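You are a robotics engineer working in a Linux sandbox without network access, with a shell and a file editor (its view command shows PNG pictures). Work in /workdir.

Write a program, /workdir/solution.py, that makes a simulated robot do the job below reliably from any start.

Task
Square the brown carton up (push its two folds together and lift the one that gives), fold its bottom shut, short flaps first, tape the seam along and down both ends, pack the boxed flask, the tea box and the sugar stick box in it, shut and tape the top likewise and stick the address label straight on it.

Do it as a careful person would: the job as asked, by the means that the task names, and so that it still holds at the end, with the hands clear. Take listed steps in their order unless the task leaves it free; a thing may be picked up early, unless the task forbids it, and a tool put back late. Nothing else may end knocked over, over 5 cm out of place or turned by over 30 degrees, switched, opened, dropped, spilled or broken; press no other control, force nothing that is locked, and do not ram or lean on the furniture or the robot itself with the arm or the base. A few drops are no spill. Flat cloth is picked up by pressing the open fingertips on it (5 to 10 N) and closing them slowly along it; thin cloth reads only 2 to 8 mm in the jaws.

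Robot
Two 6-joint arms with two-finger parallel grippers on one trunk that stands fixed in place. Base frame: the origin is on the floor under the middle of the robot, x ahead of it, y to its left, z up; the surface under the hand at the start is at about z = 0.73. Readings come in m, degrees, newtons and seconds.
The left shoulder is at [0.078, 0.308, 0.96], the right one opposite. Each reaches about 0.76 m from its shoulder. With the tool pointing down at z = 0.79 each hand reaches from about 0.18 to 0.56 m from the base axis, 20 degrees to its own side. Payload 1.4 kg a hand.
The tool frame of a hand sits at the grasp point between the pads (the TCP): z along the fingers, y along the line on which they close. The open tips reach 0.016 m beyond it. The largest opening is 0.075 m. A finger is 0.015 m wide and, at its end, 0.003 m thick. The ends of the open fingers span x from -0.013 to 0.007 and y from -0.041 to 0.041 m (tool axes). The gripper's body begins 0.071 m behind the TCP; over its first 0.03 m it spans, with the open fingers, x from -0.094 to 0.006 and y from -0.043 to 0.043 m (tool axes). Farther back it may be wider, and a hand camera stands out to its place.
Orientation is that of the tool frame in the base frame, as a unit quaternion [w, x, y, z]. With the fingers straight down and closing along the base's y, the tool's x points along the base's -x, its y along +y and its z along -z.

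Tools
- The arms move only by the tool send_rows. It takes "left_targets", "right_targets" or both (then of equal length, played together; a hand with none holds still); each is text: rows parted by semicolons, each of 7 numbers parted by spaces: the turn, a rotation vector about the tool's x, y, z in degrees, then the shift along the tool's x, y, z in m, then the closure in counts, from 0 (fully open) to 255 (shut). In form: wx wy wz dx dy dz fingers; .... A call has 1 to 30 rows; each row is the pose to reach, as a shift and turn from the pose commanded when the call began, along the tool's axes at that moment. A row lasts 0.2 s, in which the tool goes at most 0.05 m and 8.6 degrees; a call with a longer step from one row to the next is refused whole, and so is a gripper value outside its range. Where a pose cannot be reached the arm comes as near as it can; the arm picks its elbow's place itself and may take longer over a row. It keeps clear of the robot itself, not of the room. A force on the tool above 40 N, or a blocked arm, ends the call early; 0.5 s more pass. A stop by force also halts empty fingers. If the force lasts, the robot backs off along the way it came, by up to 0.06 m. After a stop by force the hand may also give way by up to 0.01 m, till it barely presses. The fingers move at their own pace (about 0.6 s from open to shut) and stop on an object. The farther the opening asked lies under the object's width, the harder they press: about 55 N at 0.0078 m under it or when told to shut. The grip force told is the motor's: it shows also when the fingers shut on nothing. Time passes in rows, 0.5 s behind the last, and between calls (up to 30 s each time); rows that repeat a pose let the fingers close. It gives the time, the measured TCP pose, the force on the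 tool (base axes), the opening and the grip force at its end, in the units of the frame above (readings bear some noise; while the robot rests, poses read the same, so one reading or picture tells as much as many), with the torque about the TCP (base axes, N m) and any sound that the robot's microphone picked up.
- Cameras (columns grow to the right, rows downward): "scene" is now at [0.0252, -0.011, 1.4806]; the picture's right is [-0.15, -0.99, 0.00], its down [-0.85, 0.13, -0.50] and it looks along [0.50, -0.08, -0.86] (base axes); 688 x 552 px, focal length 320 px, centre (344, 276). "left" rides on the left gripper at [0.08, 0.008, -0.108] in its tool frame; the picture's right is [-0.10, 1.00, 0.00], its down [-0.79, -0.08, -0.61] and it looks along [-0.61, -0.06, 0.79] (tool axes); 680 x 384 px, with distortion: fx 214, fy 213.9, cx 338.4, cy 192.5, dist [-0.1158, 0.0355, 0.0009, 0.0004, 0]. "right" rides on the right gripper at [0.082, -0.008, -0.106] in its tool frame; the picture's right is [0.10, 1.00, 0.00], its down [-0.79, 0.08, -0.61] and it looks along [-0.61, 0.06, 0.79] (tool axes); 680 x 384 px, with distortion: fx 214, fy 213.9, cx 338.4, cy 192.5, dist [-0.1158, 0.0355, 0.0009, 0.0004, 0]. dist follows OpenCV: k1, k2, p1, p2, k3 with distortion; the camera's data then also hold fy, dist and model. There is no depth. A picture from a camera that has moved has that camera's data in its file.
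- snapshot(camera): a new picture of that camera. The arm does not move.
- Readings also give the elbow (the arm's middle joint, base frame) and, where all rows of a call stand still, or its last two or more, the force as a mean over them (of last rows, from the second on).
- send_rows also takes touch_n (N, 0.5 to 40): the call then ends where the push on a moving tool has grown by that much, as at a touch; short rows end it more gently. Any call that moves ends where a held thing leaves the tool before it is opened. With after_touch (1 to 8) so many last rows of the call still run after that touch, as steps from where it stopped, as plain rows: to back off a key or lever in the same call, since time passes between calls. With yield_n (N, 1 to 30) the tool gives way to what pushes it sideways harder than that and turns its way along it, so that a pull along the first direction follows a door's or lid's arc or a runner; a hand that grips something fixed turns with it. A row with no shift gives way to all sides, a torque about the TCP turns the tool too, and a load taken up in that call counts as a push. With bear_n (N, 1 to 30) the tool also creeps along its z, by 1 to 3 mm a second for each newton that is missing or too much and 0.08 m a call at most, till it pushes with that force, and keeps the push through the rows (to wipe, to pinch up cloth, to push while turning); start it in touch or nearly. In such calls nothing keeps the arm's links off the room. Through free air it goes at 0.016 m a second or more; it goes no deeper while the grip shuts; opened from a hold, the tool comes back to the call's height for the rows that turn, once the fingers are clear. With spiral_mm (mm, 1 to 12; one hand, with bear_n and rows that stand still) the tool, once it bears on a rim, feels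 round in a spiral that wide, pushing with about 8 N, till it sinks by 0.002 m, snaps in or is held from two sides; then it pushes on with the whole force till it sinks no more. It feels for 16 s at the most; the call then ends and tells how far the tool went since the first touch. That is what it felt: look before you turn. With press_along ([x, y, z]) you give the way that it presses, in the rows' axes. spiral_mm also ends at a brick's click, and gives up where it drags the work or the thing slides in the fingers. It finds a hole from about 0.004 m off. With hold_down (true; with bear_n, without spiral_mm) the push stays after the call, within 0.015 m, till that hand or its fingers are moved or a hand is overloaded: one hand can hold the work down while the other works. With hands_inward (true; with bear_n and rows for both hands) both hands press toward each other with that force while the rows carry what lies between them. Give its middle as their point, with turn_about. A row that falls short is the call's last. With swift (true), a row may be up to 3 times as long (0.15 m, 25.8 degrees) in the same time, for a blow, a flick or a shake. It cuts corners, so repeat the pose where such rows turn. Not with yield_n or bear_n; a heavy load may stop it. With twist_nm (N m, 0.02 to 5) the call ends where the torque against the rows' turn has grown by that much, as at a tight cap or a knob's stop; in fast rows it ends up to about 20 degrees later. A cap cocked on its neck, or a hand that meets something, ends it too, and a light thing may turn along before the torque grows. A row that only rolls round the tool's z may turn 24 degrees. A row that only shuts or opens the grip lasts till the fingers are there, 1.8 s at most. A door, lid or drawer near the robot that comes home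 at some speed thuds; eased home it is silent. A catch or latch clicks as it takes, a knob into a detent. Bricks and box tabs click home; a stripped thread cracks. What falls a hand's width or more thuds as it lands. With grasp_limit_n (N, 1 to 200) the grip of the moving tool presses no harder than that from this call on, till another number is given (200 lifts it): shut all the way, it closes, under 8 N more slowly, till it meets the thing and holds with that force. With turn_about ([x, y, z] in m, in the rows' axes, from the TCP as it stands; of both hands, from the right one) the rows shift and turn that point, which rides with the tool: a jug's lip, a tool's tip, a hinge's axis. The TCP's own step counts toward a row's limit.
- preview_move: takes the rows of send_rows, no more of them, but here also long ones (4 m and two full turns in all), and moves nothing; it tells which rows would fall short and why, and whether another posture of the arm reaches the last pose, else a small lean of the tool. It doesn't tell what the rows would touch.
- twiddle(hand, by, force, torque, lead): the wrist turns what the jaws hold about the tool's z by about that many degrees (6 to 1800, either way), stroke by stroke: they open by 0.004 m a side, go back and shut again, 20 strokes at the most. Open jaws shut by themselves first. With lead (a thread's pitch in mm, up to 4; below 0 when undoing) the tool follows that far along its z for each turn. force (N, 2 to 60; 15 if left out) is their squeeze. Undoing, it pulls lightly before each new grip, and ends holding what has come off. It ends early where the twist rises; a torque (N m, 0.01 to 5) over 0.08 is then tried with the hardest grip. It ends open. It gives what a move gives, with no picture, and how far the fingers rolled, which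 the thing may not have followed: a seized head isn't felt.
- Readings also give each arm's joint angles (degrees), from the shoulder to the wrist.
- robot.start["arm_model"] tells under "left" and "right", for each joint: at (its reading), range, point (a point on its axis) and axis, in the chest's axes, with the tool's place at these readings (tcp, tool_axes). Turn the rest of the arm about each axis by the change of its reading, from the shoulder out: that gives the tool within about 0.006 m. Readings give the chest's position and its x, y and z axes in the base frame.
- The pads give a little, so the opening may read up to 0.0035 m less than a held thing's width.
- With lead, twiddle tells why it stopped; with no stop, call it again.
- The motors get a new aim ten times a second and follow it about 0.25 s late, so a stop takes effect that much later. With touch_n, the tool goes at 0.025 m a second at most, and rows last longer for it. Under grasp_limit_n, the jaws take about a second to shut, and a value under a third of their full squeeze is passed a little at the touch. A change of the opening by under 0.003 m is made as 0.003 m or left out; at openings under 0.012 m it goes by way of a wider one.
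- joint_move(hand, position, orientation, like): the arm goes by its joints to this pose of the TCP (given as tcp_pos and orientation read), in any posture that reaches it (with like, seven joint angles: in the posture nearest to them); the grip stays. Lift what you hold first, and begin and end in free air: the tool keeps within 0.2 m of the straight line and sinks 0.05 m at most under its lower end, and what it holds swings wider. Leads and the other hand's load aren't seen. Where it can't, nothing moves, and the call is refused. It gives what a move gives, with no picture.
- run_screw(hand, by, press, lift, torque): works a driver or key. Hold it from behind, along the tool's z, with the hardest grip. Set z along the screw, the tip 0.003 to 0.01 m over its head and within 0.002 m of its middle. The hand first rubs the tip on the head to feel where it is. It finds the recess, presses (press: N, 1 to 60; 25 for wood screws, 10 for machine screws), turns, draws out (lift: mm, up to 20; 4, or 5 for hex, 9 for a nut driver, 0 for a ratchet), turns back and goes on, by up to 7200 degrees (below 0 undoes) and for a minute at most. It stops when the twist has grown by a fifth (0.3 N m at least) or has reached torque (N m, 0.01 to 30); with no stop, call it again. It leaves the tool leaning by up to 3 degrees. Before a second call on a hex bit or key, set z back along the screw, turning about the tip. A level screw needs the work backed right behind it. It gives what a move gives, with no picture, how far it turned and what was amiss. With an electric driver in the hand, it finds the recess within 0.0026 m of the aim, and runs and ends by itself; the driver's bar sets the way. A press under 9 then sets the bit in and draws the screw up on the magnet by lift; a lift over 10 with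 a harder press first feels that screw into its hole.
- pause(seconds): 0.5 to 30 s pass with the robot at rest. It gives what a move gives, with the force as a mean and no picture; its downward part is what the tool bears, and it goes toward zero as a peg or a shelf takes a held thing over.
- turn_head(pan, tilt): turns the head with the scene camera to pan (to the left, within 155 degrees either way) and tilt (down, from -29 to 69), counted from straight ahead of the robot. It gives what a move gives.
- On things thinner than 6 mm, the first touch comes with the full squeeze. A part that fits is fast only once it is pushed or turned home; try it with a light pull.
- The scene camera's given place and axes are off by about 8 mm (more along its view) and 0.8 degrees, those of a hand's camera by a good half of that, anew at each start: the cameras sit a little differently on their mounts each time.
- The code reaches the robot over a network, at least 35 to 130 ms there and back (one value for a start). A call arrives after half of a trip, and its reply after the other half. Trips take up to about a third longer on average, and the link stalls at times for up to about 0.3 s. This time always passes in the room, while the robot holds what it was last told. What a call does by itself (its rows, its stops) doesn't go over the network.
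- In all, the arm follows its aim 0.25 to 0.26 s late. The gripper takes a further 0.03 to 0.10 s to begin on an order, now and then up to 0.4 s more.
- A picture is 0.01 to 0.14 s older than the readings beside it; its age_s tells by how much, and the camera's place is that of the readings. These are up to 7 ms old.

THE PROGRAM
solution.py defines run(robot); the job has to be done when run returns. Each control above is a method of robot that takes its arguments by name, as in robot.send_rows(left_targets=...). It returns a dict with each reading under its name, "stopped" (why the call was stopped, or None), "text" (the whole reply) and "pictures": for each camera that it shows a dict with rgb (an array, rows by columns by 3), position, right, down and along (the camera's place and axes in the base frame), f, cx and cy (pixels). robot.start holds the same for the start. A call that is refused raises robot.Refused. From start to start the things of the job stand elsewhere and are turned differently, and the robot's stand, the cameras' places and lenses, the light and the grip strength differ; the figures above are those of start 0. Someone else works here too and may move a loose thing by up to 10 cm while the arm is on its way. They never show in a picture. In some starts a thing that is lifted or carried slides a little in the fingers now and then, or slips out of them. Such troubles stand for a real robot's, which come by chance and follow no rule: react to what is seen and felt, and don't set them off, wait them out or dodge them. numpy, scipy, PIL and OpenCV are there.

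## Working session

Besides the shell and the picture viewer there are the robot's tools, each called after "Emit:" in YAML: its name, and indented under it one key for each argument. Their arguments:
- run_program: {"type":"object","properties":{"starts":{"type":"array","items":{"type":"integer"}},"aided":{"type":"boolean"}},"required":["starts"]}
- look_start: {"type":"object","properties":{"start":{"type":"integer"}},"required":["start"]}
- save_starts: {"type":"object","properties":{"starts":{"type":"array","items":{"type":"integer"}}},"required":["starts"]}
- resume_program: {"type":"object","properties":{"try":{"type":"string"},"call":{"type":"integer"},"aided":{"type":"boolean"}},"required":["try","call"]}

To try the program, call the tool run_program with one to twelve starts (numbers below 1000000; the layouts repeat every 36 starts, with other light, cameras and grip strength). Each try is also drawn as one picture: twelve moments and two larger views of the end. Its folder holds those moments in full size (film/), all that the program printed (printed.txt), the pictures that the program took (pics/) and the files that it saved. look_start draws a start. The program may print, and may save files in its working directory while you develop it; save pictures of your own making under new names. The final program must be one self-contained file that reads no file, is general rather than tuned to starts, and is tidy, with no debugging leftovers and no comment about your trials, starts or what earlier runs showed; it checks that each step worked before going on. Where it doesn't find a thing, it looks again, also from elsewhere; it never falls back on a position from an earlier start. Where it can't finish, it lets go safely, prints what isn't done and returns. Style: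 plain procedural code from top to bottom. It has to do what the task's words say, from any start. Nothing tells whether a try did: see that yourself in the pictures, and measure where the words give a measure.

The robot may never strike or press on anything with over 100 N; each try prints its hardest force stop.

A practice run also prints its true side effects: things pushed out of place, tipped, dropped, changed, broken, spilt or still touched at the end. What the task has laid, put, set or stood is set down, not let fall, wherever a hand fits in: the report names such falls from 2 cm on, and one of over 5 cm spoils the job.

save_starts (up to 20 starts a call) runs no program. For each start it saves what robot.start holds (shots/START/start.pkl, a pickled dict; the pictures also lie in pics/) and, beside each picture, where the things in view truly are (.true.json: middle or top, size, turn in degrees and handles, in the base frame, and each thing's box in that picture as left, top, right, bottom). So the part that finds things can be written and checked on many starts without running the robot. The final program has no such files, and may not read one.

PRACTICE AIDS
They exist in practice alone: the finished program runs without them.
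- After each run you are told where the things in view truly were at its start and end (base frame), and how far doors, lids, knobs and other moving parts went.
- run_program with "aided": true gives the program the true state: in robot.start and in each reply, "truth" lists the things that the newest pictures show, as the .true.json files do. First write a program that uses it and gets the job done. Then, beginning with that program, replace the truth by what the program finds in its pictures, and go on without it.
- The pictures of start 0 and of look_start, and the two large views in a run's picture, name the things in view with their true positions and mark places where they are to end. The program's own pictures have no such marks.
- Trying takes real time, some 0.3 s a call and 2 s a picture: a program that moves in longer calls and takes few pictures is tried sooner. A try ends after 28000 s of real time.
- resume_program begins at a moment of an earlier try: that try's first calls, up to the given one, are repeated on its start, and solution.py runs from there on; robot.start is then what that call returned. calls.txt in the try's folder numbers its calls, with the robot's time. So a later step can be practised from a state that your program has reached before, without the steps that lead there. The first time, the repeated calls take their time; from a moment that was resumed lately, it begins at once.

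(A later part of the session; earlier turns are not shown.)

```bash
cd /workdir && ls && wc -l src/*.py dev/*.py
```

```text
__pycache__
dev
pics
runs
shots
solution.py
src
start0
v
   385 src/1_arm.py
   409 src/2_vision.py
   103 src/3_things.py
   176 src/4_erect.py
   274 src/5_close.py
    61 src/6_pack.py
    86 src/7_label.py
   136 src/8_plan.py
    58 src/9_run.py
    19 dev/S.py
    20 dev/V.py
    30 dev/base.py
    25 dev/cam.py
    77 dev/close.py
    16 dev/coll.py
    23 dev/colours.py
    57 dev/dbg.py
    64 dev/dbg2.py
    54 dev/dry.py
    38 dev/ex1.py
    22 dev/ex10.py
     7 dev/ex11.py
    21 dev/ex12.py
    24 dev/ex13.py
    14 dev/ex14.py
    13 dev/ex15.py
     7 dev/ex16.py
    10 dev/ex17.py
     5 dev/ex18.py
    18 dev/ex19.py
    34 dev/ex2.py
    24 dev/ex20.py
    16 dev/ex21.py
    12 dev/ex22.py
    19 dev/ex23.py
    19 dev/ex24.py
    22 dev/ex25.py
    18 dev/ex26.py
    30 dev/ex27.py
    15 dev/ex28.py
    28 dev/ex29.py
    44 dev/ex3.py
    30 dev/ex30.py
    28 dev/ex31.py
    16 dev/ex32.py
    11 dev/ex33.py
    19 dev/ex34.py
     9 dev/ex35.py
    21 dev/ex36.py
    18 dev/ex37.py
    29 dev/ex38.py
    13 dev/ex39.py
    51 dev/ex4.py
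     8 dev/ex40.py
    16 dev/ex41.py
    37 dev/ex42.py
    52 dev/ex5.py
    22 dev/ex6.py
    30 dev/ex7.py
    29 dev/ex8.py
    13 dev/ex9.py
    19 dev/fingers.py
    35 dev/fingers2.py
    31 dev/flaps.py
    52 dev/flip.py
    41 dev/gun.py
    53 dev/gun2.py
    56 dev/handerr.py
    20 dev/handerr2.py
    15 dev/held.py
    23 dev/held2.py
    19 dev/held3.py
    13 dev/held4.py
    23 dev/hold.py
    29 dev/hold2.py
   107 dev/kin.py
    40 dev/label.py
    21 dev/layouts.py
    17 dev/lg.py
    16 dev/lookat.py
    14 dev/mk.py
    30 dev/mock.py
    17 dev/mont.py
    97 dev/motion.py
   209 dev/motion2.py
   232 dev/overlay.py
    53 dev/pack.py
    54 dev/plate.py
    24 dev/scan.py
    22 dev/starterr.py
    65 dev/steps.py
    80 dev/steps2.py
    52 dev/steps3.py
    28 dev/steps4.py
    55 dev/steps5.py
    44 dev/steps6.py
    13 dev/t.py
    29 dev/t1.py
    30 dev/t2.py
    60 dev/tape.py
    34 dev/truecam.py
   112 dev/vis.py
    45 dev/x1.py
  5014 total
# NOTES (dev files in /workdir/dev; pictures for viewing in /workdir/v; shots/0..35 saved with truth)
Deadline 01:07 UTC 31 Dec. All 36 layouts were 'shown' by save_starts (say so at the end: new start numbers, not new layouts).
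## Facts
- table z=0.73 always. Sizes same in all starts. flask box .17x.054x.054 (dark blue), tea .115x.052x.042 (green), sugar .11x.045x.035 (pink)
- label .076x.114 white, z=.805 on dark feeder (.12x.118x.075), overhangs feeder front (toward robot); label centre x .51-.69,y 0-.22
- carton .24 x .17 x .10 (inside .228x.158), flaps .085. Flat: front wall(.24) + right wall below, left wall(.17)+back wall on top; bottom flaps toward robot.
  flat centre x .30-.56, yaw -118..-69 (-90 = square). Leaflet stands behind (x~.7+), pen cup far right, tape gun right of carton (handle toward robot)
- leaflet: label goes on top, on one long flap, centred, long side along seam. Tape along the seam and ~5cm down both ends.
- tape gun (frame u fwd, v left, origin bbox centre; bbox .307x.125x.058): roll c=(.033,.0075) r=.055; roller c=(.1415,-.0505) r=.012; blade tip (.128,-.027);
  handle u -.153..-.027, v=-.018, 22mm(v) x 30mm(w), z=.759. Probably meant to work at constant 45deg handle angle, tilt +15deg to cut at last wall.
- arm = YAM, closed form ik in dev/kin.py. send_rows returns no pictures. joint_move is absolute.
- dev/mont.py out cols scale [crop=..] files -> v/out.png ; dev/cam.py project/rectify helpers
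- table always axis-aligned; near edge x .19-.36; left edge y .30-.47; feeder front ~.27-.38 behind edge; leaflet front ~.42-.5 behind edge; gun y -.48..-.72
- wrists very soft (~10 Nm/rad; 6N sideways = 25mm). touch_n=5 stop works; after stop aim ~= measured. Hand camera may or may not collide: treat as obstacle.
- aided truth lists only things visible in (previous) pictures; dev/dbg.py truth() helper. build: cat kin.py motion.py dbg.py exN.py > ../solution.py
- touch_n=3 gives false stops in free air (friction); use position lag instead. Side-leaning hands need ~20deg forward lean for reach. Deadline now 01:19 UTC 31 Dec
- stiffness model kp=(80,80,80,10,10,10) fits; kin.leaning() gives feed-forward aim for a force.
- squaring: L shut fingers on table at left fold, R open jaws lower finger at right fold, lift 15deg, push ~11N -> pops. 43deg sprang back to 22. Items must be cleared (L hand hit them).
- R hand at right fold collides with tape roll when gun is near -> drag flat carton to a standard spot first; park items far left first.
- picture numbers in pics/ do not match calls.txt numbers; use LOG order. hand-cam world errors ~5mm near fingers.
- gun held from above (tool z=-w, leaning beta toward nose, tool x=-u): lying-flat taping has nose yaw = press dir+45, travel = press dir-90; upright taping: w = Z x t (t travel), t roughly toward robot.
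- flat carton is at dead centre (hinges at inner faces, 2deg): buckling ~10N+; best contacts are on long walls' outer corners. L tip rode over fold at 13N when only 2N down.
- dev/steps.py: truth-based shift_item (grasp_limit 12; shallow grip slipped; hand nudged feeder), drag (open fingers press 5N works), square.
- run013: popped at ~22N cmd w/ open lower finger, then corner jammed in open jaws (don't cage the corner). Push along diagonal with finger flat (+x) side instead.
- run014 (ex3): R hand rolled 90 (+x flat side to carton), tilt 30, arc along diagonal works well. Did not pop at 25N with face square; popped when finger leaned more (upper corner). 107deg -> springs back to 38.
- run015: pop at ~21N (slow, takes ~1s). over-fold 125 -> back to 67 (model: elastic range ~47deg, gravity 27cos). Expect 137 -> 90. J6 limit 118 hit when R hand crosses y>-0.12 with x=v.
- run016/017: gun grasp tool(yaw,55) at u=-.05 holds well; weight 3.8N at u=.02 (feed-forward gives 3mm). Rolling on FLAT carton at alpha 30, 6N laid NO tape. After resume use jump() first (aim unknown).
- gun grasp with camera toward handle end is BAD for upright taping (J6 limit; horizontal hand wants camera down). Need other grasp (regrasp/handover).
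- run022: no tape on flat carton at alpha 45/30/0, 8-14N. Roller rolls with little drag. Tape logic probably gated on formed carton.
pitch range by z (rows) and radial distance of TCP from J1 (cols)
           0.20      0.25      0.30      0.35      0.40      0.45      0.50      0.55      0.60      0.65      0.70
0.75    60..150   46..140   34..130   30..120   24..110   18.. 98   12.. 86    6.. 74    0.. 62  -10.. 50  -22.. 36
0.80    54..146   44..136   30..126   22..116   18..108   14.. 98   10.. 86    4.. 74   -2.. 62  -12.. 50  -30.. 36
0.85    44..138   38..128   28..120   16..112   12..102    8.. 94    4.. 82    0.. 70   -6.. 60  -14.. 48  -36.. 34
0.90    30..128   28..120   20..112    8..104    6.. 98    2.. 88    0.. 78   -6.. 68  -10.. 56  -18.. 44  -30.. 32
0.95    22..112   16..108   12..102    0.. 96   -2.. 90   -4.. 84   -6.. 74  -10.. 62  -14.. 52  -22.. 40  -32.. 28
1.00    14.. 96    4.. 96    2.. 92  -10.. 88  -10.. 82  -10.. 76  -12.. 68  -16.. 56  -20.. 46  -26.. 36  -38.. 24
1.05     8.. 82   -8.. 82  -10.. 82  -18.. 78  -16.. 74  -18.. 68  -18.. 60  -22.. 50  -26.. 40  -32.. 30  -44.. 18
1.10    -2.. 68  -20.. 70  -22.. 70  -26.. 68  -24.. 66  -24.. 60  -26.. 52  -28.. 42  -32.. 34  -38.. 24  -56.. 12
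1.15   -14.. 56  -32.. 60  -36.. 60  -34.. 58  -32.. 56  -30.. 50  -32.. 42  -34.. 34  -38.. 26  -44.. 16  -56..  4
```

```bash
cd /workdir && cat src/1_arm.py
```

```text
"""Sets up a flat carton, tapes its bottom, packs three boxes, tapes its top and labels it.

Lengths are in metres, angles in degrees, forces in newtons, all in the robot's base frame unless said otherwise.
"""
import cv2
import numpy as np
from scipy.ndimage import map_coordinates
from scipy.spatial.transform import Rotation

X, Y, Z = np.eye(3)
TABLE = 0.73
HANDS = ("left", "right")
SIDE = {"left": 1.0, "right": -1.0}

STATE = {}   # the robot, its last reply and what has been learnt about the cameras and the table
ARMS = {}    # for each hand: its calibration, the way it was last sent to and what it holds
THINGS = {}  # for each thing on the table: the middle of its footprint, its yaw and its size


class Trouble(Exception):
    """A step did not work."""


def check(worked, complaint):
    if not worked:
        raise Trouble(complaint)


# ---------------------------------------------------------------- geometry

def cos(degrees):
    return np.cos(np.radians(degrees))


def sin(degrees):
    return np.sin(np.radians(degrees))


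def heading(degrees):
    return np.array([cos(degrees), sin(degrees), 0.0])


def wrap(degrees, period=360):
    return (degrees + period / 2) % period - period / 2


def turn(axis, degrees):
    x, y, z = axis
    cross = np.array([[0, -z, y], [z, 0, -x], [-y, x, 0]])
    angle = np.radians(degrees)[..., None, None]
    return np.eye(3) + np.sin(angle) * cross + (1 - np.cos(angle)) * (cross @ cross)


def rotvec(axes):
    return Rotation.from_matrix(axes).as_rotvec(degrees=True)


def tool(yaw, pitch, roll=0.0):
    """Axes of a tool that points along `yaw`, `pitch` below the level, with its camera underneath."""
    return turn(Z, yaw) @ turn(Y, pitch - 90) @ np.diag([-1.0, 1, -1]) @ turn(Z, roll)


def on_table(x, y):
    return np.array([x, y, TABLE])


def block(centre, size):
    return np.array([[x, y, z] for x in (-0.5, 0.5) for y in (-0.5, 0.5) for z in (-0.5, 0.5)]) * size + centre


def posed(parts, x, y, yaw):
    axes = turn(Z, yaw)
    return [on_table(x, y) + part @ axes.T for part in parts]


def blend(one, other, part):
    """The place, a middle and a yaw, part of the way from one to another."""
    return one[0] + (other[0] - one[0]) * part, one[1] + (other[1] - one[1]) * part


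def apart(one, other):
    """How far two places differ, with a degree counted as two millimetres."""
    return np.hypot(np.linalg.norm((one[0] - other[0])[:2]), 0.002 * wrap(one[1] - other[1], 180))


def gap(one, other):
    """The gap between the footprints of two things; negative where they overlap."""
    sides = [turn(Z, yaw)[:2, :2] for _, yaw, _ in (one, other)]
    normals = np.hstack(sides).T
    extent = sum(np.abs(normals @ axes) @ np.asarray(thing[2][:2]) / 2 for axes, thing in zip(sides, (one, other)))
    return (np.abs(normals @ (one[0] - other[0])[:2]) - extent).max()


# ---------------------------------------------------------------- the arms

LIMITS = np.array([[-148, 173], [-88, 118], [2, 175], [-88, 88], [2, 178], [-118, 118]], float)
STIFFNESS = np.array([80.0, 80, 80, 10, 10, 10])
TIP = np.array([0, 0, 0.016])
WIDE = 0.075
HAND_BALLS = np.array([[-0.003, 0, 0.006, 0.011], [-0.01, 0, -0.018, 0.02], [-0.02, 0, -0.042, 0.03], [-0.058, 0, -0.052, 0.028],
                       [-0.015, 0.025, -0.08, 0.026], [-0.015, -0.025, -0.08, 0.026], [-0.072, 0.025, -0.08, 0.026],
                       [-0.072, -0.025, -0.08, 0.026], [-0.044, 0, -0.12, 0.038], [-0.044, 0, -0.165, 0.04],
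                       [0.08, 0, -0.108, 0.022], [0.035, 0, -0.11, 0.015]])
TRUNK = [(on_table(0.04, 0), 0, (0.24, 0.86, 0.15)), (on_table(0, 0), 0, (0.14, 0.14, 0.8))]


def root(hand):
    return np.array([0.06, 0.3 * SIDE[hand], 0.96]) + ARMS[hand]["shift"]


def forward(hand, q):
    """Shoulder, elbow, wrist, wrist centre and TCP at these joint angles, and the tool's axes."""
    s, q = -SIDE[hand], np.transpose(q)
    r1 = turn(Z, s * q[0])
    r2 = r1 @ turn(Y, q[1])
    r3 = r2 @ turn(Y, q[2] - 90)
    r4 = r3 @ turn(Y, q[3] - 90)
    r6 = r4 @ turn(X, -s * (q[4] - 90)) @ turn(Z, -s * q[5])
    links = [r1 @ [0.02, 0, 0], r2 @ [0, 0, 0.264], r3 @ [0.245, 0, 0.06], r4 @ [0, 0, -0.074], r6 @ [-0.044, 0, -0.1663]]
    return root(hand) + np.cumsum(links, axis=0), r6 @ np.diag([-1.0, 1, -1])


def inverse(hand, p, R):
    """Joint angles for this pose, and how many degrees (or millimetres of stretch) are left to the arm's limits."""
    s = -SIDE[hand]
    wrist = p - R @ [0.044, 0, 0.1663] - root(hand)
    yaw = np.degrees(np.arctan2(wrist[1], wrist[0]))
    local = turn(Z, -yaw) @ R @ np.diag([-1.0, 1, -1])
    pitch = wrap(np.degrees(np.arctan2(local[2, 2], -local[0, 2])) - 90) + 90
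    side = np.degrees(np.arcsin(np.clip(-local[1, 2], -1, 1)))
    a = np.hypot(wrist[0], wrist[1]) - 0.02 - 0.074 * cos(pitch)
    b = wrist[2] + 0.074 * sin(pitch)
    d, upper, lower = np.hypot(a, b), 0.264, np.hypot(0.245, 0.06)
    q2 = 90 - np.degrees(np.arctan2(b, a) + np.arccos(np.clip((upper ** 2 + d ** 2 - lower ** 2) / (2 * upper * d), -1, 1)))
    q3 = np.degrees(np.arccos(np.clip((d ** 2 - upper ** 2 - lower ** 2) / (2 * upper * lower), -1, 1)) + np.arctan2(0.06, 0.245))
    roll = (turn(Y, pitch - 90) @ turn(X, side)).T @ local
    q = np.array([s * yaw, q2, q3, pitch - q2 - q3 + 90, 90 - s * side, -s * np.degrees(np.arctan2(roll[1, 0], roll[0, 0]))])
    return q, min(spare(hand, q), (upper + lower - d) * 1000)


def spare(hand, q):
    read = q - ARMS[hand]["offset"]
    return min((read - LIMITS[:, 0]).min(), (LIMITS[:, 1] - read).min())


def wind_up(hand, q, wrench):
    """How far the soft joints give while the hand exerts this force and torque."""
    if not wrench.any():
        return np.zeros(6)
    points, R = forward(hand, q)
    s = -SIDE[hand]
    across = turn(Z, s * q[0]) @ Y
    ahead = turn(Z, s * q[0]) @ turn(Y, q[1] + q[2] + q[3] - 180) @ X
    axes = np.array([s * Z, across, across, across, -s * ahead, s * R[:, 2]])
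    levers = points[4] - np.vstack([root(hand), points[[0, 1, 2, 3, 3]]])
    return np.degrees((np.cross(axes, levers) @ wrench[:3] + axes @ wrench[3:]) / STIFFNESS)


def way(p, R, width=None, push=(0, 0, 0), at=None, twist=(0, 0, 0)):
    """A true pose of the TCP, the opening, and what the hand exerts there: `push` at the point `at`, and `twist`."""
    p, push = np.array(p, float), np.array(push, float)
    return p, R, width, np.r_[push, twist + np.cross(np.zeros(3) if at is None else at - p, push)]


def read_pose(hand):
    w, x, y, z = STATE["last"][hand + "_orientation"]
    return np.array(STATE["last"][hand + "_tcp_pos"]), Rotation.from_quat([x, y, z, w]).as_matrix()


def joints(hand):
    p, R = read_pose(hand)
    return inverse(hand, p + ARMS[hand]["shift"], R)[0] + ARMS[hand]["offset"]


def pose(hand):
    points, R = forward(hand, joints(hand))
    return points[4], R


def point_of(hand, spot):
    p, R = pose(hand)
    return p + R @ spot


def lag(hand):
    """How far the TCP is from where it was sent."""
    return pose(hand)[0] - ARMS[hand]["way"][0]


def skew(hand):
    """By how much the tool is turned from where it was sent."""
    return np.linalg.norm(rotvec(pose(hand)[1] @ ARMS[hand]["way"][1].T))


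def opening(hand):
    return STATE["last"][hand + "_opening"]


def command(hand, p, R, wrench):
    """The pose to send so that the soft arm truly stands at (p, R) while it exerts the wrench."""
    q, margin = inverse(hand, p, R)
    check(margin > -5, "the %s arm doesn't reach" % hand)
    points, axes = forward(hand, q - ARMS[hand]["offset"] + ARMS[hand]["trim"] + wind_up(hand, q, wrench))
    return points[4] - ARMS[hand]["shift"], axes


def trim(*hands):
    """From now on, aims further by what the joints lag behind."""
    for hand in hands:
        behind = inverse(hand, *ARMS[hand]["way"][:2])[0] - joints(hand)
        ARMS[hand]["trim"] = np.clip(ARMS[hand]["trim"] + behind, -3, 3)


def untrim(*hands):
    for hand in hands:
        ARMS[hand]["trim"] = np.zeros(6)


def follow(paths, speed=0.2, spin=40.0, **options):
    """Plays a list of ways for each of the given hands, together."""
    rows = {hand: [] for hand in paths}
    aims = {hand: ARMS[hand]["aim"] for hand in paths}
    ways = {hand: ARMS[hand]["way"] for hand in paths}
    for k in range(max(len(path) for path in paths.values())):
        legs = {}
        for hand, path in paths.items():
            p, R, width, wrench = path[min(k, len(path) - 1)]
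            ways[hand] = (p, R, ways[hand][2] if width is None else width, wrench)
            (p0, R0), (p1, R1) = aims[hand], command(hand, p, R, wrench)
            legs[hand], aims[hand] = (p0, R0, p1 - p0, rotvec(R0.T @ R1)), (p1, R1)
        seconds = max(max(np.linalg.norm(shift) / speed, np.linalg.norm(swing) / spin) for _, _, shift, swing in legs.values())
        count = max(1, int(np.ceil(seconds / 0.2 - 1e-6)))
        for hand, (p0, R0, shift, swing) in legs.items():
            closure = round(np.clip(255 * (1 - ways[hand][2] / WIDE), 0, 255))
            for part in np.arange(1, count + 1) / count:
                rows[hand].append((p0 + shift * part, R0 @ Rotation.from_rotvec(swing * part, degrees=True).as_matrix(), closure))
    for hand in paths:
        ARMS[hand]["way"] = ways[hand]
    total = len(rows[hand])
    for chunk in np.array_split(np.arange(total), np.ceil(total / 30)):
        texts = {}
        for hand in paths:
            p0, R0 = ARMS[hand]["aim"]
            texts[hand + "_targets"] = "; ".join("%.3f %.3f %.3f %.5f %.5f %.5f %d" % (*rotvec(R0.T @ R), *(R0.T @ (p - p0)), closure)
                                                 for p, R, closure in (rows[hand][i] for i in chunk))
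            ARMS[hand]["aim"] = rows[hand][chunk[-1]][:2]
        STATE["last"] = STATE["robot"].send_rows(**texts, **options)
        if STATE["last"]["stopped"]:
            resume_after_stop(paths)
            raise Trouble(STATE["last"]["stopped"])


def resume_after_stop(moving):
    """A stop leaves both hands limp where they stand."""
    for hand in HANDS:
        ARMS[hand]["aim"] = read_pose(hand)
        if hand in moving:
            ARMS[hand]["way"] = way(*pose(hand), ARMS[hand]["way"][2])
            untrim(hand)


def move(hand, *path, **options):
    follow({hand: path}, **options)


def both(*makers, **options):
    follow({hand: [make(hand) for make in makers] for hand in HANDS}, **options)


def set_grip(hand, width, **options):
    p, R, _, wrench = ARMS[hand]["way"]
    move(hand, (p, R, width, wrench), **options)


def body(hand, q, width, held):
    """Middles and radii of balls that cover the forearm, the hand and what it holds."""
    (_, elbow, wrist, centre, tcp), R = forward(hand, q)
    ahead = np.cross(centre - wrist, turn(Z, -SIDE[hand] * np.transpose(q)[0]) @ Y)
    spread = np.array([0, width / 2, 0, 0])
    balls = np.vstack([HAND_BALLS[:3] + spread, HAND_BALLS[:3] - spread, HAND_BALLS[3:], *held])
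    arm = [np.linspace(elbow, wrist, 6, axis=-2), np.linspace(centre, centre + 0.6 * ahead, 2, axis=-2)]
    middles = np.concatenate(arm + [tcp[..., None, :] + balls[:, :3] @ np.swapaxes(R, -1, -2)], axis=-2)
    return middles, np.r_[np.full(8, 0.042), balls[:, 3]]


def present_body(hand):
    return body(hand, joints(hand), opening(hand), ARMS[hand]["held"])


def room(middles, radii, things):
    """How far balls keep from the trunk and from the things."""
    gaps = []
    for centre, yaw, size in TRUNK + list(things):
        d = np.abs((middles - centre) @ turn(Z, yaw)) - np.multiply(size, (0.5, 0.5, 1))
        gaps.append(np.linalg.norm(np.maximum(d, 0), axis=-1) + np.minimum(d.max(-1), 0))
    return (np.min(gaps, axis=0) - radii).min(-1)


def obstacles(*but):
    """The things, with the sloping leaflet as three steps."""
    things = [thing for name, thing in THINGS.items() if name not in but + ("leaflet",)]
    if "leaflet" in THINGS:
        centre, yaw, (depth, width, height) = THINGS["leaflet"]
        things += [(centre, yaw, (depth * (1 - k / 3), width, height * (k + 1) / 3)) for k in range(3)]
    return things


def route(hand, start, end):
    """Joint angles to pass so that the arm keeps clear of the table, the things and the other arm."""
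    others, sizes = present_body("left" if hand == "right" else "right")
    things, ends = obstacles(), np.array([start, end])

    def clearance(q):
        middles, radii = body(hand, q, ARMS[hand]["way"][2], ARMS[hand]["held"])
        between = (np.linalg.norm(middles[..., None, :] - others, axis=-1) - sizes).min(-1) - 0.01
        return np.minimum(room(middles, radii, things), (np.minimum(between, middles[..., 2] - TABLE) - radii).min(-1))

    tight = clearance(ends)

    def free(a, b):
        q = np.linspace(a, b, int(np.abs(b - a).max() / 2.5) + 2)
        need = np.minimum((tight + 0.001 * np.abs(q[:, None] - ends).max(-1)).min(-1), 0.03) - 0.003
        return (clearance(q) >= need).all()

    chance = np.random.default_rng(0)
    trees = [[[start]], [[end]]]
    for k in range(2000):
        ours, theirs = trees[k % 2], trees[1 - k % 2]
        target = np.clip(ends[k % 2] + chance.normal(size=6) * chance.uniform(10, 50), LIMITS[:, 0] + [8, 8, 25, 8, 8, 8], LIMITS[:, 1] - 8)
        path = min(ours, key=lambda branch: np.linalg.norm(branch[-1] - target))
        if k > 0:
            step = path[-1] + (target - path[-1]) * min(1, 30 / np.linalg.norm(target - path[-1]))
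            if not free(path[-1], step):
                continue
            path = path + [step]
            ours.append(path)
        other = min(theirs, key=lambda branch: np.linalg.norm(branch[-1] - path[-1]))
        if free(path[-1], other[-1]):
            path = other + path[::-1] if k % 2 else path + other[::-1]
            short = []
            while len(path) > 1:
                path = path[next(i for i in range(len(path) - 1, 0, -1) if i == 1 or free(path[0], path[i])):]
                short.append(path[0])
            return short
    raise Trouble("the %s arm finds no free way" % hand)


def travel(hand, goal):
    """Takes a hand through free air to a way."""
    p, R, width, wrench = ARMS[hand]["way"]
    if goal[2] is not None:
        width = goal[2]
        ARMS[hand]["way"] = p, R, width, wrench
    q = [inverse(hand, p, R)[0]]
    for via in route(hand, q[0], inverse(hand, *goal[:2])[0]):
        q += list(np.linspace(q[-1], via, int(np.abs(via - q[-1]).max() * 2) + 2)[1:])
    points, axes = forward(hand, np.array(q))
    steps = np.maximum(np.linalg.norm(np.diff(points[4], axis=0), axis=1) / 0.036,
                       np.linalg.norm(rotvec(np.swapaxes(axes[:-1], 1, 2) @ axes[1:]), axis=1) / 7.2)
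    rows = np.flatnonzero(np.diff(np.floor(np.cumsum(steps)))) + 1
    untrim(hand)
    move(hand, *[(points[4][i], axes[i], width, wrench) for i in rows], goal, speed=0.23, spin=42)


def rest(*hands):
    """Takes hands aside, out of the scene camera's view of the table."""
    for hand in hands:
        goal = way([0.2, 0.56 * SIDE[hand], 1.02], tool(45 * SIDE[hand], 70), WIDE)
        if np.linalg.norm(pose(hand)[0] - goal[0]) > 0.03:
            travel(hand, goal)


def ease(hand, ways, things, held=()):
    """How well ways suit the arm's reach and the room between the things: 1 is ample, below 0 they don't fit."""
    worst = 1.0
    for p, R, width, wrench in ways:
        q, margin = inverse(hand, p, R)
        if margin < 0:
            return margin / 10
        middles, radii = body(hand, q, width, held)
        camera = (p + R @ HAND_BALLS[10, :3])[2] - HAND_BALLS[10, 3] - TABLE
        worst = min(worst, margin / 10, spare(hand, q + wind_up(hand, q, wrench)) / 10, min(room(middles, radii, things), camera) / 0.02)
    return worst
```

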